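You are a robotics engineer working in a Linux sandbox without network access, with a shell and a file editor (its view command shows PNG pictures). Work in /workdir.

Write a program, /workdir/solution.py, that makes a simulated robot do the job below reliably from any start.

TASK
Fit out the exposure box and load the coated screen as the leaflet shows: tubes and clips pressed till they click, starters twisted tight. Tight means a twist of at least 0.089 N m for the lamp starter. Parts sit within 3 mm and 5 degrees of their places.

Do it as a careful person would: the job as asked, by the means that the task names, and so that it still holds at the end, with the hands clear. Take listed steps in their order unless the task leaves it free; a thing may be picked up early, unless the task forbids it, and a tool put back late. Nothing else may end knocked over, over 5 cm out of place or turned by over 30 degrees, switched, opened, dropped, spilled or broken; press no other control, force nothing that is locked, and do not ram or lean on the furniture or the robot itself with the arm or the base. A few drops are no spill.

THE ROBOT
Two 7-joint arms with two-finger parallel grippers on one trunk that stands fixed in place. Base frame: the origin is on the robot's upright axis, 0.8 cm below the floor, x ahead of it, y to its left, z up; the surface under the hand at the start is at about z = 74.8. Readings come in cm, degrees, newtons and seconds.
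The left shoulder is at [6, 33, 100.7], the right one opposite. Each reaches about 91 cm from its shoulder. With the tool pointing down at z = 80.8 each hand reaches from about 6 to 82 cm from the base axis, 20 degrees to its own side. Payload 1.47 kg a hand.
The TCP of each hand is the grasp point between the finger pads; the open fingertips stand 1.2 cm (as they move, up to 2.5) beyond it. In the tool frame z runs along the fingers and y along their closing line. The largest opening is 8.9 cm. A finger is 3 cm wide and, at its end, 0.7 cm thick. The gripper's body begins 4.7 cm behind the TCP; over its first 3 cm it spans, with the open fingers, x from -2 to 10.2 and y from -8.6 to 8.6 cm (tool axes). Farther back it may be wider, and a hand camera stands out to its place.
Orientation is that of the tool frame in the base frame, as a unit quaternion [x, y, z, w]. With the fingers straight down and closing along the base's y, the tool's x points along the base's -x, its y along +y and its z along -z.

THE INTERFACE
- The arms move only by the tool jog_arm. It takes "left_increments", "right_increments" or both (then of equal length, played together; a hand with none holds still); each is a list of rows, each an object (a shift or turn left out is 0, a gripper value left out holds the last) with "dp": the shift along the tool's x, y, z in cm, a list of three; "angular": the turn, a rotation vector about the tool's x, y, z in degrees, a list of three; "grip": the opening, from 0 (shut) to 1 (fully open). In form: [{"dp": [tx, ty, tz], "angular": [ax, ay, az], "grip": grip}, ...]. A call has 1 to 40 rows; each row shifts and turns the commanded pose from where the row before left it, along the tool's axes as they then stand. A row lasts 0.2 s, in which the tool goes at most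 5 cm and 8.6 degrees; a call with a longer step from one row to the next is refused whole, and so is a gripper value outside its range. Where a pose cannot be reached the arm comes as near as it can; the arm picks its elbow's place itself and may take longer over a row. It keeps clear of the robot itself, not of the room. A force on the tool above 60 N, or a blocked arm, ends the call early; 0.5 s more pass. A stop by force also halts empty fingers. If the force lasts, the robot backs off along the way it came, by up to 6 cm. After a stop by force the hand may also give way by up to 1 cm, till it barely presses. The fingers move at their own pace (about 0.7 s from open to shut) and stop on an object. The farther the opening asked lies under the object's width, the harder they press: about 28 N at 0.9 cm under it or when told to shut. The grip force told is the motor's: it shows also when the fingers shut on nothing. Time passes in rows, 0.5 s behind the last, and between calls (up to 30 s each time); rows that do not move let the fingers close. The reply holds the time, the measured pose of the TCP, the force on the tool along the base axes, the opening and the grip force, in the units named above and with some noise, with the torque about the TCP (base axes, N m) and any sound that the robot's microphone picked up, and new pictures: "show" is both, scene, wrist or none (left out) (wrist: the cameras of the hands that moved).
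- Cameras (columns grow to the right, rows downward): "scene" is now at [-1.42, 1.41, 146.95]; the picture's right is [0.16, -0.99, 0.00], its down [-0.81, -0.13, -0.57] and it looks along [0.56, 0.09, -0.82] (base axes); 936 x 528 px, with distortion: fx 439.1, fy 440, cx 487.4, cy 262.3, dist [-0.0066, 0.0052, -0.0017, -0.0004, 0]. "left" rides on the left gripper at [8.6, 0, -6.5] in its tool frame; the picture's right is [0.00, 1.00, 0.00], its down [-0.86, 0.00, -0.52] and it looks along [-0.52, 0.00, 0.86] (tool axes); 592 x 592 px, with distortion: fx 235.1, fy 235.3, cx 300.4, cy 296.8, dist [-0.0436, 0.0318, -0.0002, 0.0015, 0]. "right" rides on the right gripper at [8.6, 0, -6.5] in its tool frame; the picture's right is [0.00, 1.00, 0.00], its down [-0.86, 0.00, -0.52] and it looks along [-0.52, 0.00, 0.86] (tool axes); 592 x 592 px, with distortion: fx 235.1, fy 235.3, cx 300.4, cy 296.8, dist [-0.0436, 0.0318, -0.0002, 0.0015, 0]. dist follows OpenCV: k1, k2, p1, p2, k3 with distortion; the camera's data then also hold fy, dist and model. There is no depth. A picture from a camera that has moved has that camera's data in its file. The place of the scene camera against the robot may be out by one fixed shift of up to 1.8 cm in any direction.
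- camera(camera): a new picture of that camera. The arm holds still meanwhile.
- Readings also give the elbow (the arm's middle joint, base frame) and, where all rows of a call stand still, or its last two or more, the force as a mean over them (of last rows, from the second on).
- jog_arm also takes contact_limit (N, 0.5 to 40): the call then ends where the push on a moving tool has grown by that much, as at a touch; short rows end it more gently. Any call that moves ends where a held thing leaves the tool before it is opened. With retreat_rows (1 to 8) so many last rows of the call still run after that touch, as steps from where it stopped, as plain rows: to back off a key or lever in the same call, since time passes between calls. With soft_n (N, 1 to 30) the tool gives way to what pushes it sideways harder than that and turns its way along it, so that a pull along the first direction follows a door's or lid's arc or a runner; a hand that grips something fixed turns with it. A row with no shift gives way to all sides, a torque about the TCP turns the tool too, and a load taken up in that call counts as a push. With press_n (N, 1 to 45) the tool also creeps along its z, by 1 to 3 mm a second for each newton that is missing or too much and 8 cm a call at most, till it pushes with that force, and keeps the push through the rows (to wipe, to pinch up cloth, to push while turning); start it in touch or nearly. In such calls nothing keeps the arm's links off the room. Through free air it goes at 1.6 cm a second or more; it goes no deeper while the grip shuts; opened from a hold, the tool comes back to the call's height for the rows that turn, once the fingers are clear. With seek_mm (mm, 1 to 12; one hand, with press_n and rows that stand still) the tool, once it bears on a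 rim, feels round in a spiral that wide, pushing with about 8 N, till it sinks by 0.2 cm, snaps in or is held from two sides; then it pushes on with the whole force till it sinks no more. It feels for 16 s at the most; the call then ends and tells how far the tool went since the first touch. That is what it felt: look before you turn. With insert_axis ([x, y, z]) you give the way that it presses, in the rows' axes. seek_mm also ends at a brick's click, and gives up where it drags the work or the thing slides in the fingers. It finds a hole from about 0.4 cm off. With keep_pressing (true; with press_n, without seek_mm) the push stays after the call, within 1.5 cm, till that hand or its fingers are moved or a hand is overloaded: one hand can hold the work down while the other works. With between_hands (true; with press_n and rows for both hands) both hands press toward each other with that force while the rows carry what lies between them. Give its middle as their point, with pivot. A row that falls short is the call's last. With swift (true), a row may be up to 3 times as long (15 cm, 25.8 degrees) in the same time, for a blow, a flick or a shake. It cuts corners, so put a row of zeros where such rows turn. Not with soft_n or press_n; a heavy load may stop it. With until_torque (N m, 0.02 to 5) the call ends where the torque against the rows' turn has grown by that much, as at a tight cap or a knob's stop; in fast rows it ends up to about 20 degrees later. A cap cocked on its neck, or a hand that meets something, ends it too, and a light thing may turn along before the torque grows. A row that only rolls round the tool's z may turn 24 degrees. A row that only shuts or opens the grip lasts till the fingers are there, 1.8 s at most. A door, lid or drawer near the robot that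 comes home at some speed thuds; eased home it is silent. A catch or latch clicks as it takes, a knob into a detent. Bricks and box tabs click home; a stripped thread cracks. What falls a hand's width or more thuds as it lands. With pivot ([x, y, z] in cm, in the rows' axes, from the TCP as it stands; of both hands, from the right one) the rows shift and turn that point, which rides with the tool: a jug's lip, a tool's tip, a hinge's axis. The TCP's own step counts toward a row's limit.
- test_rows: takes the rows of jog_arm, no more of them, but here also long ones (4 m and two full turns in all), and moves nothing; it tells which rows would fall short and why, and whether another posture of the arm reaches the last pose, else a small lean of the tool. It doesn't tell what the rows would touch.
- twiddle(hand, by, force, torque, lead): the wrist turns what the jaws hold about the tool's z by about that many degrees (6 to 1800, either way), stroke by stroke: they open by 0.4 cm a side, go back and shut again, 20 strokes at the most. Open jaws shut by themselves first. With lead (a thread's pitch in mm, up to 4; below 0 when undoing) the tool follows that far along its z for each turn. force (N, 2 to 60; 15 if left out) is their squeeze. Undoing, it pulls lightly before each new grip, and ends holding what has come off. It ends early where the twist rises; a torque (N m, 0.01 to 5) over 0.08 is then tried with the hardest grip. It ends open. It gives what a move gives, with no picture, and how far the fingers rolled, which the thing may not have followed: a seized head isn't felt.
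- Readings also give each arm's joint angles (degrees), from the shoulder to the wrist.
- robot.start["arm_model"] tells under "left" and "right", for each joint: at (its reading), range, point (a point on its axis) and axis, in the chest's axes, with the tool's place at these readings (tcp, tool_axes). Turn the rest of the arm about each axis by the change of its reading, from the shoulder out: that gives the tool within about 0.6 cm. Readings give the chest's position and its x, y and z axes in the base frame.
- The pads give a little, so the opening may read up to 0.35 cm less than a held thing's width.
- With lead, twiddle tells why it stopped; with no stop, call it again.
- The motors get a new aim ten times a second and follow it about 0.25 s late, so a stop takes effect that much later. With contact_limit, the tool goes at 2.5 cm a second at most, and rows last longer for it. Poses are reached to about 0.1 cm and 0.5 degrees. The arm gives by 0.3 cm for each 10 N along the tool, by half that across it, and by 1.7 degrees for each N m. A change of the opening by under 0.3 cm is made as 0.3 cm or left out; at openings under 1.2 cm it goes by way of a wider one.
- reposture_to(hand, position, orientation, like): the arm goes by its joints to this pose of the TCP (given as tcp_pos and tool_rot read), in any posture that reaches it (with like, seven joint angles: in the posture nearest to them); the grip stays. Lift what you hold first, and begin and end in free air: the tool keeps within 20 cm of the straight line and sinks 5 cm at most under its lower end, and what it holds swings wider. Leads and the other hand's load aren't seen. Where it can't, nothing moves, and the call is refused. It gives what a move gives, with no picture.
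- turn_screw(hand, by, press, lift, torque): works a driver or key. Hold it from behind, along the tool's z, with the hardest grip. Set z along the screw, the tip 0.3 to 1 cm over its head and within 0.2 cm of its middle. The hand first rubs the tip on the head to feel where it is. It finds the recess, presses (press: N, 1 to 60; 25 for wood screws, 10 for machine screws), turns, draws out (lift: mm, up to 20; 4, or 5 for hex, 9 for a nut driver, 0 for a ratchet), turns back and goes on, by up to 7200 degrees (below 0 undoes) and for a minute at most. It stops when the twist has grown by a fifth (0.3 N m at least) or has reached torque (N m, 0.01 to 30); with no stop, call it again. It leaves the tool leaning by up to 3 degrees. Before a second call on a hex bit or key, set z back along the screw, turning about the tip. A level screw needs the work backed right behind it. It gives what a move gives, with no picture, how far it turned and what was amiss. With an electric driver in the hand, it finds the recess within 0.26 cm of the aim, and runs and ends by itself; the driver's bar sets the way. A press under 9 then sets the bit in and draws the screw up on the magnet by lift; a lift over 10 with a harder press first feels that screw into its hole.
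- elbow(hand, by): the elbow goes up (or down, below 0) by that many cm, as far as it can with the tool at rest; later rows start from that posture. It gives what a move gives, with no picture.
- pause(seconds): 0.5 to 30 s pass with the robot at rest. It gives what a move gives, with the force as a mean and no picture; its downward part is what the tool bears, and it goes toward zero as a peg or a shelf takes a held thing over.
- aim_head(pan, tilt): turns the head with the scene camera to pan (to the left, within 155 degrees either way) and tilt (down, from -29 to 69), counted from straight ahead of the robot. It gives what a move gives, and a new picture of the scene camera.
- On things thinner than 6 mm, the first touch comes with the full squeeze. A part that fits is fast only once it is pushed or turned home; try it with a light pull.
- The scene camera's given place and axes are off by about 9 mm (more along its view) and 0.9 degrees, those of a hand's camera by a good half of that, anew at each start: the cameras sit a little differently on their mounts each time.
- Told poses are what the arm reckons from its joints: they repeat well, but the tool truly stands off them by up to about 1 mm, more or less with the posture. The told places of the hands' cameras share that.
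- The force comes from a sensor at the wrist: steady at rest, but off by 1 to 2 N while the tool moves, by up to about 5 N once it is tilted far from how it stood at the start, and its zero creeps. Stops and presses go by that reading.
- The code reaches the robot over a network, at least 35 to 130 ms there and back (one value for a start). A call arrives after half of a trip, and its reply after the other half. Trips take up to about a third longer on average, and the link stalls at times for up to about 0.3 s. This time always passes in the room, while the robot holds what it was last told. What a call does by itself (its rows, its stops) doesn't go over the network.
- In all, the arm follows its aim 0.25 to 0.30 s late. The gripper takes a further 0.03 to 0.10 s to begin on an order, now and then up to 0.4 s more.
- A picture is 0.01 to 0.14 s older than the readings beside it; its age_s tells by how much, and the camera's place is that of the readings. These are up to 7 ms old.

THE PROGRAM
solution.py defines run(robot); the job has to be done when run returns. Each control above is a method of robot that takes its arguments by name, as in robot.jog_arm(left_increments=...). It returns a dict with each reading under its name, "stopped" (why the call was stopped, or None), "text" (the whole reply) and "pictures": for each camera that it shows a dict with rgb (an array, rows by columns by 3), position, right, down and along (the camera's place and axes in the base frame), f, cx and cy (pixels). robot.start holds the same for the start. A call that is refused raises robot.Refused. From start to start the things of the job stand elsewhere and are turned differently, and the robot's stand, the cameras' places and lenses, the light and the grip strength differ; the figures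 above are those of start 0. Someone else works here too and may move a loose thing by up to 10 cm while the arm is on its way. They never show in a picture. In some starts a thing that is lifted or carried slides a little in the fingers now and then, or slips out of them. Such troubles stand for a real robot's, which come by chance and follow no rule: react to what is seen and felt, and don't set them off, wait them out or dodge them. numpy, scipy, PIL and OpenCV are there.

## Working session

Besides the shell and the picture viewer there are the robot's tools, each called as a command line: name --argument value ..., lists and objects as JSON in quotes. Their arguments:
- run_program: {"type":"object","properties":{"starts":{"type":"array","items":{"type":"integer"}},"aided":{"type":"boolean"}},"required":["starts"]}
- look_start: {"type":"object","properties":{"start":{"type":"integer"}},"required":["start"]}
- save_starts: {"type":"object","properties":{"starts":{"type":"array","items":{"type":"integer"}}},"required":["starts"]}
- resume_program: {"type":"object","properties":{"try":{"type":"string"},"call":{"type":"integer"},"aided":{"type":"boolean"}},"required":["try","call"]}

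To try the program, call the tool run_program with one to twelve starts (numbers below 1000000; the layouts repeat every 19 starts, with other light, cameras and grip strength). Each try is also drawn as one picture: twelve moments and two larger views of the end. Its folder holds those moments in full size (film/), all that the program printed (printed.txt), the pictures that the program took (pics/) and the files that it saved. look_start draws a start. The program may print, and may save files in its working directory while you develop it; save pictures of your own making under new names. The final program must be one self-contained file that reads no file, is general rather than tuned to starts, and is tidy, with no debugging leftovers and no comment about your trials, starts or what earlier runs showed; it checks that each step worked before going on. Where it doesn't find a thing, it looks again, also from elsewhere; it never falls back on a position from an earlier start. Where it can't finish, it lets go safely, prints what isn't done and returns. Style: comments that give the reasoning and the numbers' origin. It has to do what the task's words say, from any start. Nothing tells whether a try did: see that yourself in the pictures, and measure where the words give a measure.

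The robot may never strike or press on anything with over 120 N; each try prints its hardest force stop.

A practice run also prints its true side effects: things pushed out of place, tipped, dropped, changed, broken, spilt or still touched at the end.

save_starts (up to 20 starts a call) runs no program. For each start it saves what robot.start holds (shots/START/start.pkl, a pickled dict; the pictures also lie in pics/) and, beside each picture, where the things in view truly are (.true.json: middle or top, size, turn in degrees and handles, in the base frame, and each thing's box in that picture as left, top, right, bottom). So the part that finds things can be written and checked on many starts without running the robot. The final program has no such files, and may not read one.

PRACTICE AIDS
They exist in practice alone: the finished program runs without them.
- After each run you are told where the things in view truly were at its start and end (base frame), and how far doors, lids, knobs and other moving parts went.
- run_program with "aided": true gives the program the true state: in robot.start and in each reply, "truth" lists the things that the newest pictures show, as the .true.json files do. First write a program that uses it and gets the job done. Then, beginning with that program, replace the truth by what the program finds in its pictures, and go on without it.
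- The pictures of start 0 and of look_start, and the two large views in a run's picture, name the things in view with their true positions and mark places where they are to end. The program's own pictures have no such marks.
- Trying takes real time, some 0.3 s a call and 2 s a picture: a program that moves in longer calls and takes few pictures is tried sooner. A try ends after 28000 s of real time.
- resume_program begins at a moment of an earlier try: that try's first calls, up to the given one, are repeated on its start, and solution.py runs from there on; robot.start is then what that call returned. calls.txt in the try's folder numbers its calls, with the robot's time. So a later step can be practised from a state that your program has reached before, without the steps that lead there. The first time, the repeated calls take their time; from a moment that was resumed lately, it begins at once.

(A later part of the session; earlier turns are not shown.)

run_program --starts '[59,79,61,81,82,71,87,97]' --aided true

```text
start 59: the program ran to its end; ended at 567 s after 309 calls; force stops 0; side effects: none; picture: runs/042_start59/film.png
truly, at the start (base frame, cm): exposure box middle [63.0, 26.4, 78.7], turned 170.0 degrees; acrylic pane middle [64.7, 69.6, 77.0], turned -104.0 degrees; coated screen middle [87.1, 64.1, 76.5], turned -104.0 degrees; pressure pad middle [73.3, -9.6, 78.2], turned -101.0 degrees; steel weight middle [65.6, 2.7, 78.6], turned 79.0 degrees; steel weight middle [64.0, -5.2, 78.6], turned 79.0 degrees; lamp tube middle [42.3, -3.4, 76.7], turned -101.0 degrees; lamp tube middle [46.9, -4.3, 76.7], turned -101.0 degrees; lamp tube middle [51.5, -5.2, 76.7], turned -101.0 degrees; lamp starter middle [49.5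, 8.8, 76.5], turned -4.0 degrees; lamp starter middle [58.6, -0.4, 77.2], turned 79.0 degrees; lamp starter middle [55.6, -6.1, 76.5], turned 31.0 degrees; pane clip middle [56.9, -12.2, 76.4], turned -115.0 degrees; pane clip middle [43.9, -18.5, 76.2], turned -161.0 degrees; pane clip middle [62.8, -12.8, 76.4], turned 79.0 degrees; pane clip middle [63.3, -30.6, 75.8], turned -53.0 degrees
truly, at the end (base frame, cm): exposure box middle [63.0, 26.4, 78.7], turned 170.0 degrees; acrylic pane middle [62.9, 26.4, 82.6], turned 170.0 degrees; coated screen middle [62.9, 26.4, 82.6], turned 170.0 degrees; pressure pad middle [63.0, 26.4, 84.5], turned -10.0 degrees; steel weight middle [55.2, 27.7, 87.8], turned 99.0 degrees; steel weight middle [70.9, 25.1, 87.8], turned 99.0 degrees; lamp tube middle [42.3, -3.4, 76.7], turned -101.0 degrees; lamp tube middle [46.9, -4.3, 76.7], turned -101.0 degrees; lamp tube middle [51.5, -5.2, 76.7], turned -101.0 degrees; lamp starter middle [49.5, 8.8, 76.5], turned -4.0 degrees; lamp starter middle [58.6, -0.4, 77.2], turned 79.0 degrees; lamp starter middle [55.6, -6.1, 76.5], turned 31.0 degrees; pane clip middle [56.9, -12.2, 76.4], turned -115.0 degrees; pane clip middle [43.9, -18.5, 76.2], turned -161.0 degrees; pane clip middle [62.8, -12.8, 76.4], turned 79.0 degrees; pane clip middle [63.3, -30.6, 75.8], turned -53.0 degrees
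Not fitted: 3 x lamp tube, 3 x lamp starter, 4 x pane clip
calls 309 pics 58 time 567 cpu 72

start 79: the program ran to its end; ended at 669 s after 355 calls; force stops 0; side effects: none; picture: runs/042_start79/film.png
truly, at the start (base frame, cm): exposure box middle [62.5, 14.6, 77.5], turned 156.0 degrees; acrylic pane middle [66.2, 56.3, 75.7], turned -105.0 degrees; coated screen middle [88.9, 53.0, 75.3], turned 80.0 degrees; pressure pad middle [72.2, -24.0, 77.0], turned -104.0 degrees; steel weight middle [65.1, -11.4, 77.3], turned 76.0 degrees; steel weight middle [64.1, -20.7, 77.3], turned -105.0 degrees; lamp tube middle [41.5, -16.4, 75.5], turned -104.0 degrees; lamp tube middle [46.1, -17.5, 75.5], turned -104.0 degrees; lamp tube middle [50.7, -18.6, 75.5], turned -104.0 degrees; lamp starter middle [57.9, -8.2, 75.3], turned -12.0 degrees; lamp starter middle [58.0, -14.2, 76.0], turned 76.0 degrees; lamp starter middle [56.7, -19.4, 76.0], turned 76.0 degrees; pane clip middle [55.3, -25.1, 75.1], turned 76.0 degrees; pane clip middle [49.3, -33.1, 75.1], turned -7.0 degrees; pane clip middle [61.6, -26.7, 75.1], turned 76.0 degrees; pane clip middle [55.2, -42.1, 74.5], turned 48.0 degrees
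truly, at the end (base frame, cm): exposure box middle [62.5, 14.6, 77.5], turned 156.0 degrees; acrylic pane middle [62.5, 14.7, 81.3], turned 155.0 degrees; coated screen middle [62.5, 14.6, 81.4], turned -25.0 degrees; pressure pad middle [62.6, 14.7, 83.2], turned -25.0 degrees; steel weight middle [69.9, 11.3, 86.6], turned 81.0 degrees; steel weight middle [55.4, 18.0, 86.6], turned -101.0 degrees; lamp tube middle [41.5, -16.4, 75.5], turned -104.0 degrees; lamp tube middle [46.1, -17.5, 75.5], turned -104.0 degrees; lamp tube middle [50.7, -18.6, 75.5], turned -104.0 degrees; lamp starter middle [58.0, -8.0, 75.2], turned 64.0 degrees; lamp starter middle [58.0, -14.2, 76.0], turned 76.0 degrees; lamp starter middle [56.7, -19.4, 76.0], turned 76.0 degrees; pane clip middle [55.3, -25.1, 75.1], turned 76.0 degrees; pane clip middle [49.3, -33.1, 75.1], turned -7.0 degrees; pane clip middle [61.6, -26.7, 75.1], turned 76.0 degrees; pane clip middle [55.2, -42.1, 74.5], turned 48.0 degrees
coated screen: the coated screen slipped out of the fingers
steel weight: the steel weight is not in its place
Not fitted: 3 x lamp tube, 3 x lamp starter, 4 x pane clip
calls 355 pics 66 time 669 cpu 76

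start 61: the program ran to its end; ended at 731 s after 415 calls; force stops 0; side effects: none; picture: runs/042_start61/film.png
truly, at the start (base frame, cm): exposure box middle [62.3, -2.3, 78.7], turned -12.0 degrees; acrylic pane middle [62.4, 35.8, 76.9], turned -99.0 degrees; coated screen middle [85.1, 32.1, 76.5], turned -99.0 degrees; pressure pad middle [71.5, -41.7, 78.2], turned -130.0 degrees; steel weight middle [61.3, -27.5, 78.5], turned 76.0 degrees; steel weight middle [59.3, -35.3, 78.5], turned 76.0 degrees; lamp tube middle [37.7, -32.5, 76.7], turned -104.0 degrees; lamp tube middle [42.3, -33.6, 76.7], turned -104.0 degrees; lamp tube middle [46.9, -34.7, 76.7], turned -104.0 degrees; lamp starter middle [55.5, -21.2, 76.2], turned 76.0 degrees; lamp starter middle [54.2, -30.3, 77.2], turned 76.0 degrees; lamp starter middle [52.9, -35.5, 77.2], turned 76.0 degrees; pane clip middle [41.7, -18.6, 76.2], turned -63.0 degrees; pane clip middle [51.9, -48.7, 76.3], turned -94.0 degrees; pane clip middle [57.8, -42.8, 76.3], turned 76.0 degrees; pane clip middle [58.5, -60.7, 75.7], turned 40.0 degrees
truly, at the end (base frame, cm): exposure box middle [62.4, -2.2, 78.7], turned -12.0 degrees; acrylic pane middle [62.5, -2.1, 82.5], turned -12.0 degrees; coated screen middle [62.5, -2.1, 82.6], turned 168.0 degrees; pressure pad middle [62.5, -2.1, 84.4], turned 167.0 degrees; steel weight middle [70.3, -3.8, 87.8], turned 31.0 degrees; steel weight middle [54.8, -0.3, 87.8], turned 111.0 degrees; lamp tube middle [37.7, -32.5, 76.7], turned -104.0 degrees; lamp tube middle [42.3, -33.6, 76.7], turned -104.0 degrees; lamp tube middle [46.9, -34.7, 76.7], turned -104.0 degrees; lamp starter middle [55.7, -21.2, 76.2], turned 43.0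 degrees; lamp starter middle [54.2, -30.3, 77.2], turned 76.0 degrees; lamp starter middle [52.9, -35.5, 77.2], turned 76.0 degrees; pane clip middle [41.7, -18.6, 76.2], turned -63.0 degrees; pane clip middle [51.9, -48.7, 76.3], turned -94.0 degrees; pane clip middle [57.8, -42.8, 76.3], turned 76.0 degrees; pane clip middle [58.5, -60.7, 75.7], turned 40.0 degrees
pressure pad: the pressure pad slipped out of the fingers
steel weight: the steel weight is not in its place
Not fitted: 3 x lamp tube, 3 x lamp starter, 4 x pane clip
calls 415 pics 70 time 730 cpu 89

start 81: the program ran to its end; ended at 699 s after 384 calls; force stops 0; side effects: none; picture: runs/042_start81/film.png
truly, at the start (base frame, cm): exposure box middle [59.7, 11.4, 77.5], turned 167.0 degrees; acrylic pane middle [64.9, 55.7, 75.7], turned -103.0 degrees; coated screen middle [91.5, 50.2, 75.3], turned -110.0 degrees; pressure pad middle [71.0, -33.6, 76.9], turned -45.0 degrees; steel weight middle [58.8, -12.4, 77.3], turned 75.0 degrees; steel weight middle [57.2, -18.4, 77.3], turned -89.0 degrees; lamp tube middle [35.3, -17.2, 75.5], turned -105.0 degrees; lamp tube middle [39.8, -18.3, 75.5], turned -105.0 degrees; lamp tube middle [44.4, -19.5, 75.5], turned -105.0 degrees; lamp starter middle [53.1, -9.9, 76.0], turned 75.0 degrees; lamp starter middle [52.5, -16.1, 75.2], turned 72.0 degrees; lamp starter middle [50.4, -20.4, 76.0], turned 75.0 degrees; pane clip middle [48.9, -26.1, 75.1], turned 75.0 degrees; pane clip middle [36.8, -32.6, 75.0], turned -79.0 degrees; pane clip middle [54.1, -28.0, 75.1], turned -4.0 degrees; pane clip middle [53.6, -33.8, 75.1], turned 75.0 degrees
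truly, at the end (base frame, cm): exposure box middle [59.7, 11.4, 77.5], turned 167.0 degrees; acrylic pane middle [59.7, 11.4, 81.3], turned 167.0 degrees; coated screen middle [59.8, 11.4, 81.4], turned 167.0 degrees; pressure pad middle [59.8, 11.6, 83.2], turned -13.0 degrees; steel weight middle [67.7, 9.7, 86.6], turned 89.0 degrees; steel weight middle [52.1, 13.5, 86.6], turned -57.0 degrees; lamp tube middle [35.3, -17.2, 75.5], turned -105.0 degrees; lamp tube middle [39.8, -18.3, 75.5], turned -105.0 degrees; lamp tube middle [44.4, -19.5, 75.5], turned -105.0 degrees; lamp starter middle [53.1, -9.9, 76.0], turned 75.0 degrees; lamp starter middle [52.7, -16.2, 75.2], turned -16.0 degrees; lamp starter middle [50.4, -20.4, 76.0], turned 75.0 degrees; pane clip middle [48.9, -26.1, 75.1], turned 75.0 degrees; pane clip middle [36.8, -32.6, 75.0], turned -79.0 degrees; pane clip middle [54.1, -28.0, 75.1], turned -4.0 degrees; pane clip middle [53.6, -33.8, 75.1], turned 75.0 degrees
pressure pad: the pressure pad is not in its place
steel weight: the steel weight is not in its place
Not fitted: 3 x lamp tube, 3 x lamp starter, 4 x pane clip
calls 384 pics 70 time 699 cpu 80

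start 82: the program ran to its end; ended at 581 s after 339 calls; force stops 0; side effects: none; picture: runs/042_start82/film.png
truly, at the start (base frame, cm): exposure box middle [54.8, 21.5, 78.8], turned -93.0 degrees; acrylic pane middle [51.7, 62.2, 77.1], turned 85.0 degrees; coated screen middle [82.8, 67.4, 76.6], turned 57.0 degrees; pressure pad middle [77.9, -20.8, 78.3], turned -50.0 degrees; steel weight middle [62.0, -3.9, 78.7], turned 84.0 degrees; steel weight middle [61.2, -11.8, 78.7], turned 84.0 degrees; lamp tube middle [39.5, -12.2, 76.8], turned -96.0 degrees; lamp tube middle [44.1, -12.7, 76.8], turned -96.0 degrees; lamp tube middle [48.8, -13.1, 76.8], turned -96.0 degrees; lamp starter middle [55.9, -2.3, 77.3], turned 84.0 degrees; lamp starter middle [57.0, -6.6, 76.6], turned 79.0 degrees; lamp starter middle [56.5, -10.9, 76.6], turned 93.0 degrees; pane clip middle [54.6, -17.3, 76.5], turned 45.0 degrees; pane clip middle [47.1, -27.6, 76.4], turned -58.0 degrees; pane clip middle [60.8, -19.5, 76.5], turned 84.0 degrees; pane clip middle [57.4, -34.4, 75.9], turned -96.0 degrees
truly, at the end (base frame, cm): exposure box middle [54.8, 21.5, 78.8], turned -93.0 degrees; acrylic pane middle [54.9, 21.5, 82.7], turned 87.0 degrees; coated screen middle [55.0, 21.5, 82.7], turned -93.0 degrees; pressure pad middle [55.0, 21.5, 84.6], turned 87.0 degrees; steel weight middle [54.5, 13.5, 87.9], turned 97.0 degrees; steel weight middle [55.6, 29.6, 87.9], turned 127.0 degrees; lamp tube middle [39.5, -12.2, 76.8], turned -96.0 degrees; lamp tube middle [44.1, -12.7, 76.8], turned -96.0 degrees; lamp tube middle [48.8, -13.1, 76.8], turned -96.0 degrees; lamp starter middle [55.9, -2.3, 77.3], turned 84.0 degrees; lamp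 starter middle [56.9, -6.6, 76.6], turned 169.0 degrees; lamp starter middle [56.3, -10.9, 76.6], turned -177.0 degrees; pane clip middle [54.6, -17.3, 76.5], turned 45.0 degrees; pane clip middle [47.1, -27.6, 76.4], turned -58.0 degrees; pane clip middle [60.8, -19.5, 76.5], turned 84.0 degrees; pane clip middle [57.4, -34.4, 75.9], turned -96.0 degrees
coated screen: the coated screen is not in its place
Not fitted: 3 x lamp tube, 3 x lamp starter, 4 x pane clip
calls 339 pics 62 time 581 cpu 68

start 71: the program ran to its end; ended at 531 s after 309 calls; force stops 0; side effects: none; picture: runs/042_start71/film.png
truly, at the start (base frame, cm): exposure box middle [57.6, 32.6, 78.4], turned -84.0 degrees; acrylic pane middle [44.7, 72.0, 76.6], turned -87.0 degrees; coated screen middle [75.3, 78.4, 76.2], turned -13.0 degrees; pressure pad middle [83.9, 0.1, 77.8], turned 180.0 degrees; steel weight middle [65.3, 8.8, 78.2], turned 94.0 degrees; steel weight middle [65.8, 0.8, 78.2], turned 94.0 degrees; lamp tube middle [44.4, -3.1, 76.4], turned -86.0 degrees; lamp tube middle [49.1, -2.8, 76.4], turned -86.0 degrees; lamp tube middle [53.8, -2.5, 76.4], turned -86.0 degrees; lamp starter middle [59.1, 9.4, 76.9], turned 94.0 degrees; lamp starter middle [59.4, 4.0, 76.9], turned 94.0 degrees; lamp starter middle [59.7, -1.4, 76.9], turned 94.0 degrees; pane clip middle [60.1, -7.3, 76.0], turned 94.0 degrees; pane clip middle [57.6, -17.0, 75.9], turned 151.0 degrees; pane clip middle [66.6, -6.9, 76.0], turned 94.0 degrees; pane clip middle [68.3, -12.3, 76.0], turned 151.0 degrees
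truly, at the end (base frame, cm): exposure box middle [57.6, 32.6, 78.4], turned -84.0 degrees; acrylic pane middle [57.5, 32.7, 82.2], turned 96.0 degrees; coated screen middle [57.6, 32.7, 82.3], turned -84.0 degrees; pressure pad middle [57.6, 32.7, 84.1], turned 96.0 degrees; steel weight middle [56.8, 40.8, 87.5], turned 115.0 degrees; steel weight middle [58.5, 24.7, 87.5], turned 115.0 degrees; lamp tube middle [44.4, -3.1, 76.4], turned -86.0 degrees; lamp tube middle [49.1, -2.8, 76.4], turned -86.0 degrees; lamp tube middle [53.8, -2.5, 76.4], turned -86.0 degrees; lamp starter middle [59.1, 9.4, 76.9], turned 94.0 degrees; lamp starter middle [59.4, 4.0, 76.9], turned 94.0 degrees; lamp starter middle [59.7, -1.4, 76.9], turned 94.0 degrees; pane clip middle [60.1, -7.3, 76.0], turned 94.0 degrees; pane clip middle [57.6, -17.0, 75.9], turned 151.0 degrees; pane clip middle [66.6, -6.9, 76.0], turned 94.0 degrees; pane clip middle [68.3, -12.3, 76.0], turned 151.0 degrees
Not fitted: 3 x lamp tube, 3 x lamp starter, 4 x pane clip
calls 309 pics 58 time 530 cpu 65

start 87: the program ran to its end; ended at 512 s after 289 calls; force stops 0; side effects: none; picture: runs/042_start87/film.png
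truly, at the start (base frame, cm): exposure box middle [46.9, 26.7, 77.0], turned -76.0 degrees; acrylic pane middle [30.6, 61.9, 75.2], turned -75.0 degrees; coated screen middle [52.8, 67.8, 74.8], turned -75.0 degrees; pressure pad middle [79.0, -3.4, 76.4], turned -111.0 degrees; steel weight middle [58.9, 7.9, 76.8], turned -173.0 degrees; steel weight middle [61.8, -3.0, 76.8], turned 104.0 degrees; lamp tube middle [41.5, -10.9, 75.0], turned -76.0 degrees; lamp tube middle [46.0, -9.7, 75.0], turned -76.0 degrees; lamp tube middle [50.6, -8.5, 75.0], turned -76.0 degrees; lamp starter middle [53.5, 4.1, 75.5], turned 104.0 degrees; lamp starter middle [53.0, -2.0, 74.8], turned 29.0 degrees; lamp starter middle [56.2, -6.3, 75.5], turned 104.0 degrees; pane clip middle [66.3, -11.7, 74.6], turned -157.0 degrees; pane clip middle [47.6, -24.6, 74.4], turned 69.0 degrees; pane clip middle [60.2, -17.4, 74.6], turned 69.0 degrees; pane clip middle [67.7, -31.2, 74.0], turned -167.0 degrees
truly, at the end (base frame, cm): exposure box middle [46.9, 26.7, 77.0], turned -76.0 degrees; acrylic pane middle [46.9, 26.8, 80.8], turned -75.0 degrees; coated screen middle [46.9, 26.8, 80.9], turned 105.0 degrees; pressure pad middle [47.0, 26.7, 82.7], turned -75.0 degrees; steel weight middle [49.0, 18.9, 86.1], turned -143.0 degrees; steel weight middle [45.0, 34.5, 86.1], turned 134.0 degrees; lamp tube middle [41.5, -10.9, 75.0], turned -76.0 degrees; lamp tube middle [46.0, -9.7, 75.0], turned -76.0 degrees; lamp tube middle [50.6, -8.5, 75.0], turned -76.0 degrees; lamp starter middle [53.5, 4.1, 75.5], turned 104.0 degrees; lamp starter middle [52.9, -1.8, 74.8], turned 108.0 degrees; lamp starter middle [56.2, -6.3, 75.5], turned 104.0 degrees; pane clip middle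 [66.3, -11.7, 74.6], turned -157.0 degrees; pane clip middle [47.6, -24.6, 74.4], turned 69.0 degrees; pane clip middle [60.2, -17.4, 74.6], turned 69.0 degrees; pane clip middle [67.7, -31.2, 74.0], turned -167.0 degrees
Not fitted: 3 x lamp tube, 3 x lamp starter, 4 x pane clip
calls 289 pics 54 time 512 cpu 60

start 97: the program ran to its end; ended at 500 s after 291 calls; force stops 0; side effects: none; picture: runs/042_start97/film.png
truly, at the start (base frame, cm): exposure box middle [63.0, 26.4, 78.7], turned 170.0 degrees; acrylic pane middle [64.7, 69.6, 77.0], turned -104.0 degrees; coated screen middle [87.1, 64.1, 76.5], turned -104.0 degrees; pressure pad middle [73.3, -9.6, 78.2], turned -101.0 degrees; steel weight middle [65.6, 2.7, 78.6], turned 79.0 degrees; steel weight middle [64.0, -5.2, 78.6], turned 79.0 degrees; lamp tube middle [42.3, -3.4, 76.7], turned -101.0 degrees; lamp tube middle [46.9, -4.3, 76.7], turned -101.0 degrees; lamp tube middle [51.5, -5.2, 76.7], turned -101.0 degrees; lamp starter middle [49.5, 8.8, 76.5], turned -4.0 degrees; lamp starter middle [58.6, -0.4, 77.2], turned 79.0 degrees; lamp starter middle [55.6, -6.1, 76.5], turned 31.0 degrees; pane clip middle [56.9, -12.2, 76.4], turned -115.0 degrees; pane clip middle [43.9, -18.5, 76.2], turned -161.0 degrees; pane clip middle [62.8, -12.8, 76.4], turned 79.0 degrees; pane clip middle [63.3, -30.6, 75.8], turned -53.0 degrees
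truly, at the end (base frame, cm): exposure box middle [62.9, 26.4, 78.7], turned 170.0 degrees; acrylic pane middle [62.8, 26.4, 82.6], turned 170.0 degrees; coated screen middle [62.9, 26.5, 82.6], turned 170.0 degrees; pressure pad middle [62.9, 26.7, 84.5], turned -10.0 degrees; steel weight middle [70.8, 25.2, 87.8], turned 98.0 degrees; steel weight middle [55.1, 28.1, 87.8], turned 99.0 degrees; lamp tube middle [42.3, -3.4, 76.7], turned -101.0 degrees; lamp tube middle [46.9, -4.3, 76.7], turned -101.0 degrees; lamp tube middle [51.5, -5.2, 76.7], turned -101.0 degrees; lamp starter middle [49.5, 8.8, 76.5], turned -1.0 degrees; lamp starter middle [58.6, -0.4, 77.2], turned 79.0 degrees; lamp starter middle [55.6, -6.1, 76.5], turned 31.0 degrees; pane clip middle [56.9, -12.2, 76.4], turned -115.0 degrees; pane clip middle [43.9, -18.5, 76.2], turned -161.0 degrees; pane clip middle [62.8, -12.8, 76.4], turned 79.0 degrees; pane clip middle [63.3, -30.6, 75.8], turned -53.0 degrees
Not fitted: 3 x lamp tube, 3 x lamp starter, 4 x pane clip
calls 291 pics 52 time 500 cpu 62
```

```bash
cd /workdir && ls && wc -l dev/p*.py && cat dev/build.sh dev/keep.sh
```

```text
__pycache__
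data
dev
pics
runs
shots
solution.py
start0
tmp
   262 dev/p1_geom.py
   196 dev/p2_models.py
   291 dev/p3_vision.py
   231 dev/p4_arm.py
   412 dev/p5_bench.py
   548 dev/p6_job.py
    13 dev/pic.py
  1953 total
#!/bin/bash
# usage: build.sh [extra file]  -> solution.py
cd /workdir; cat dev/p[0-9]*_*.py $1 > solution.py; python3 -m py_compile solution.py && wc -l solution.py
#!/bin/bash
# keep.sh 024 -> copies runs/024_start* (pics, fits, log) to data/
cd /workdir; for d in runs/$1_start*; do n=data/$(basename $d); mkdir -p $n; cp -r $d/pics $d/fits.pkl $d/log.txt $n/ 2>/dev/null; done; df -h /workdir | tail -1
```

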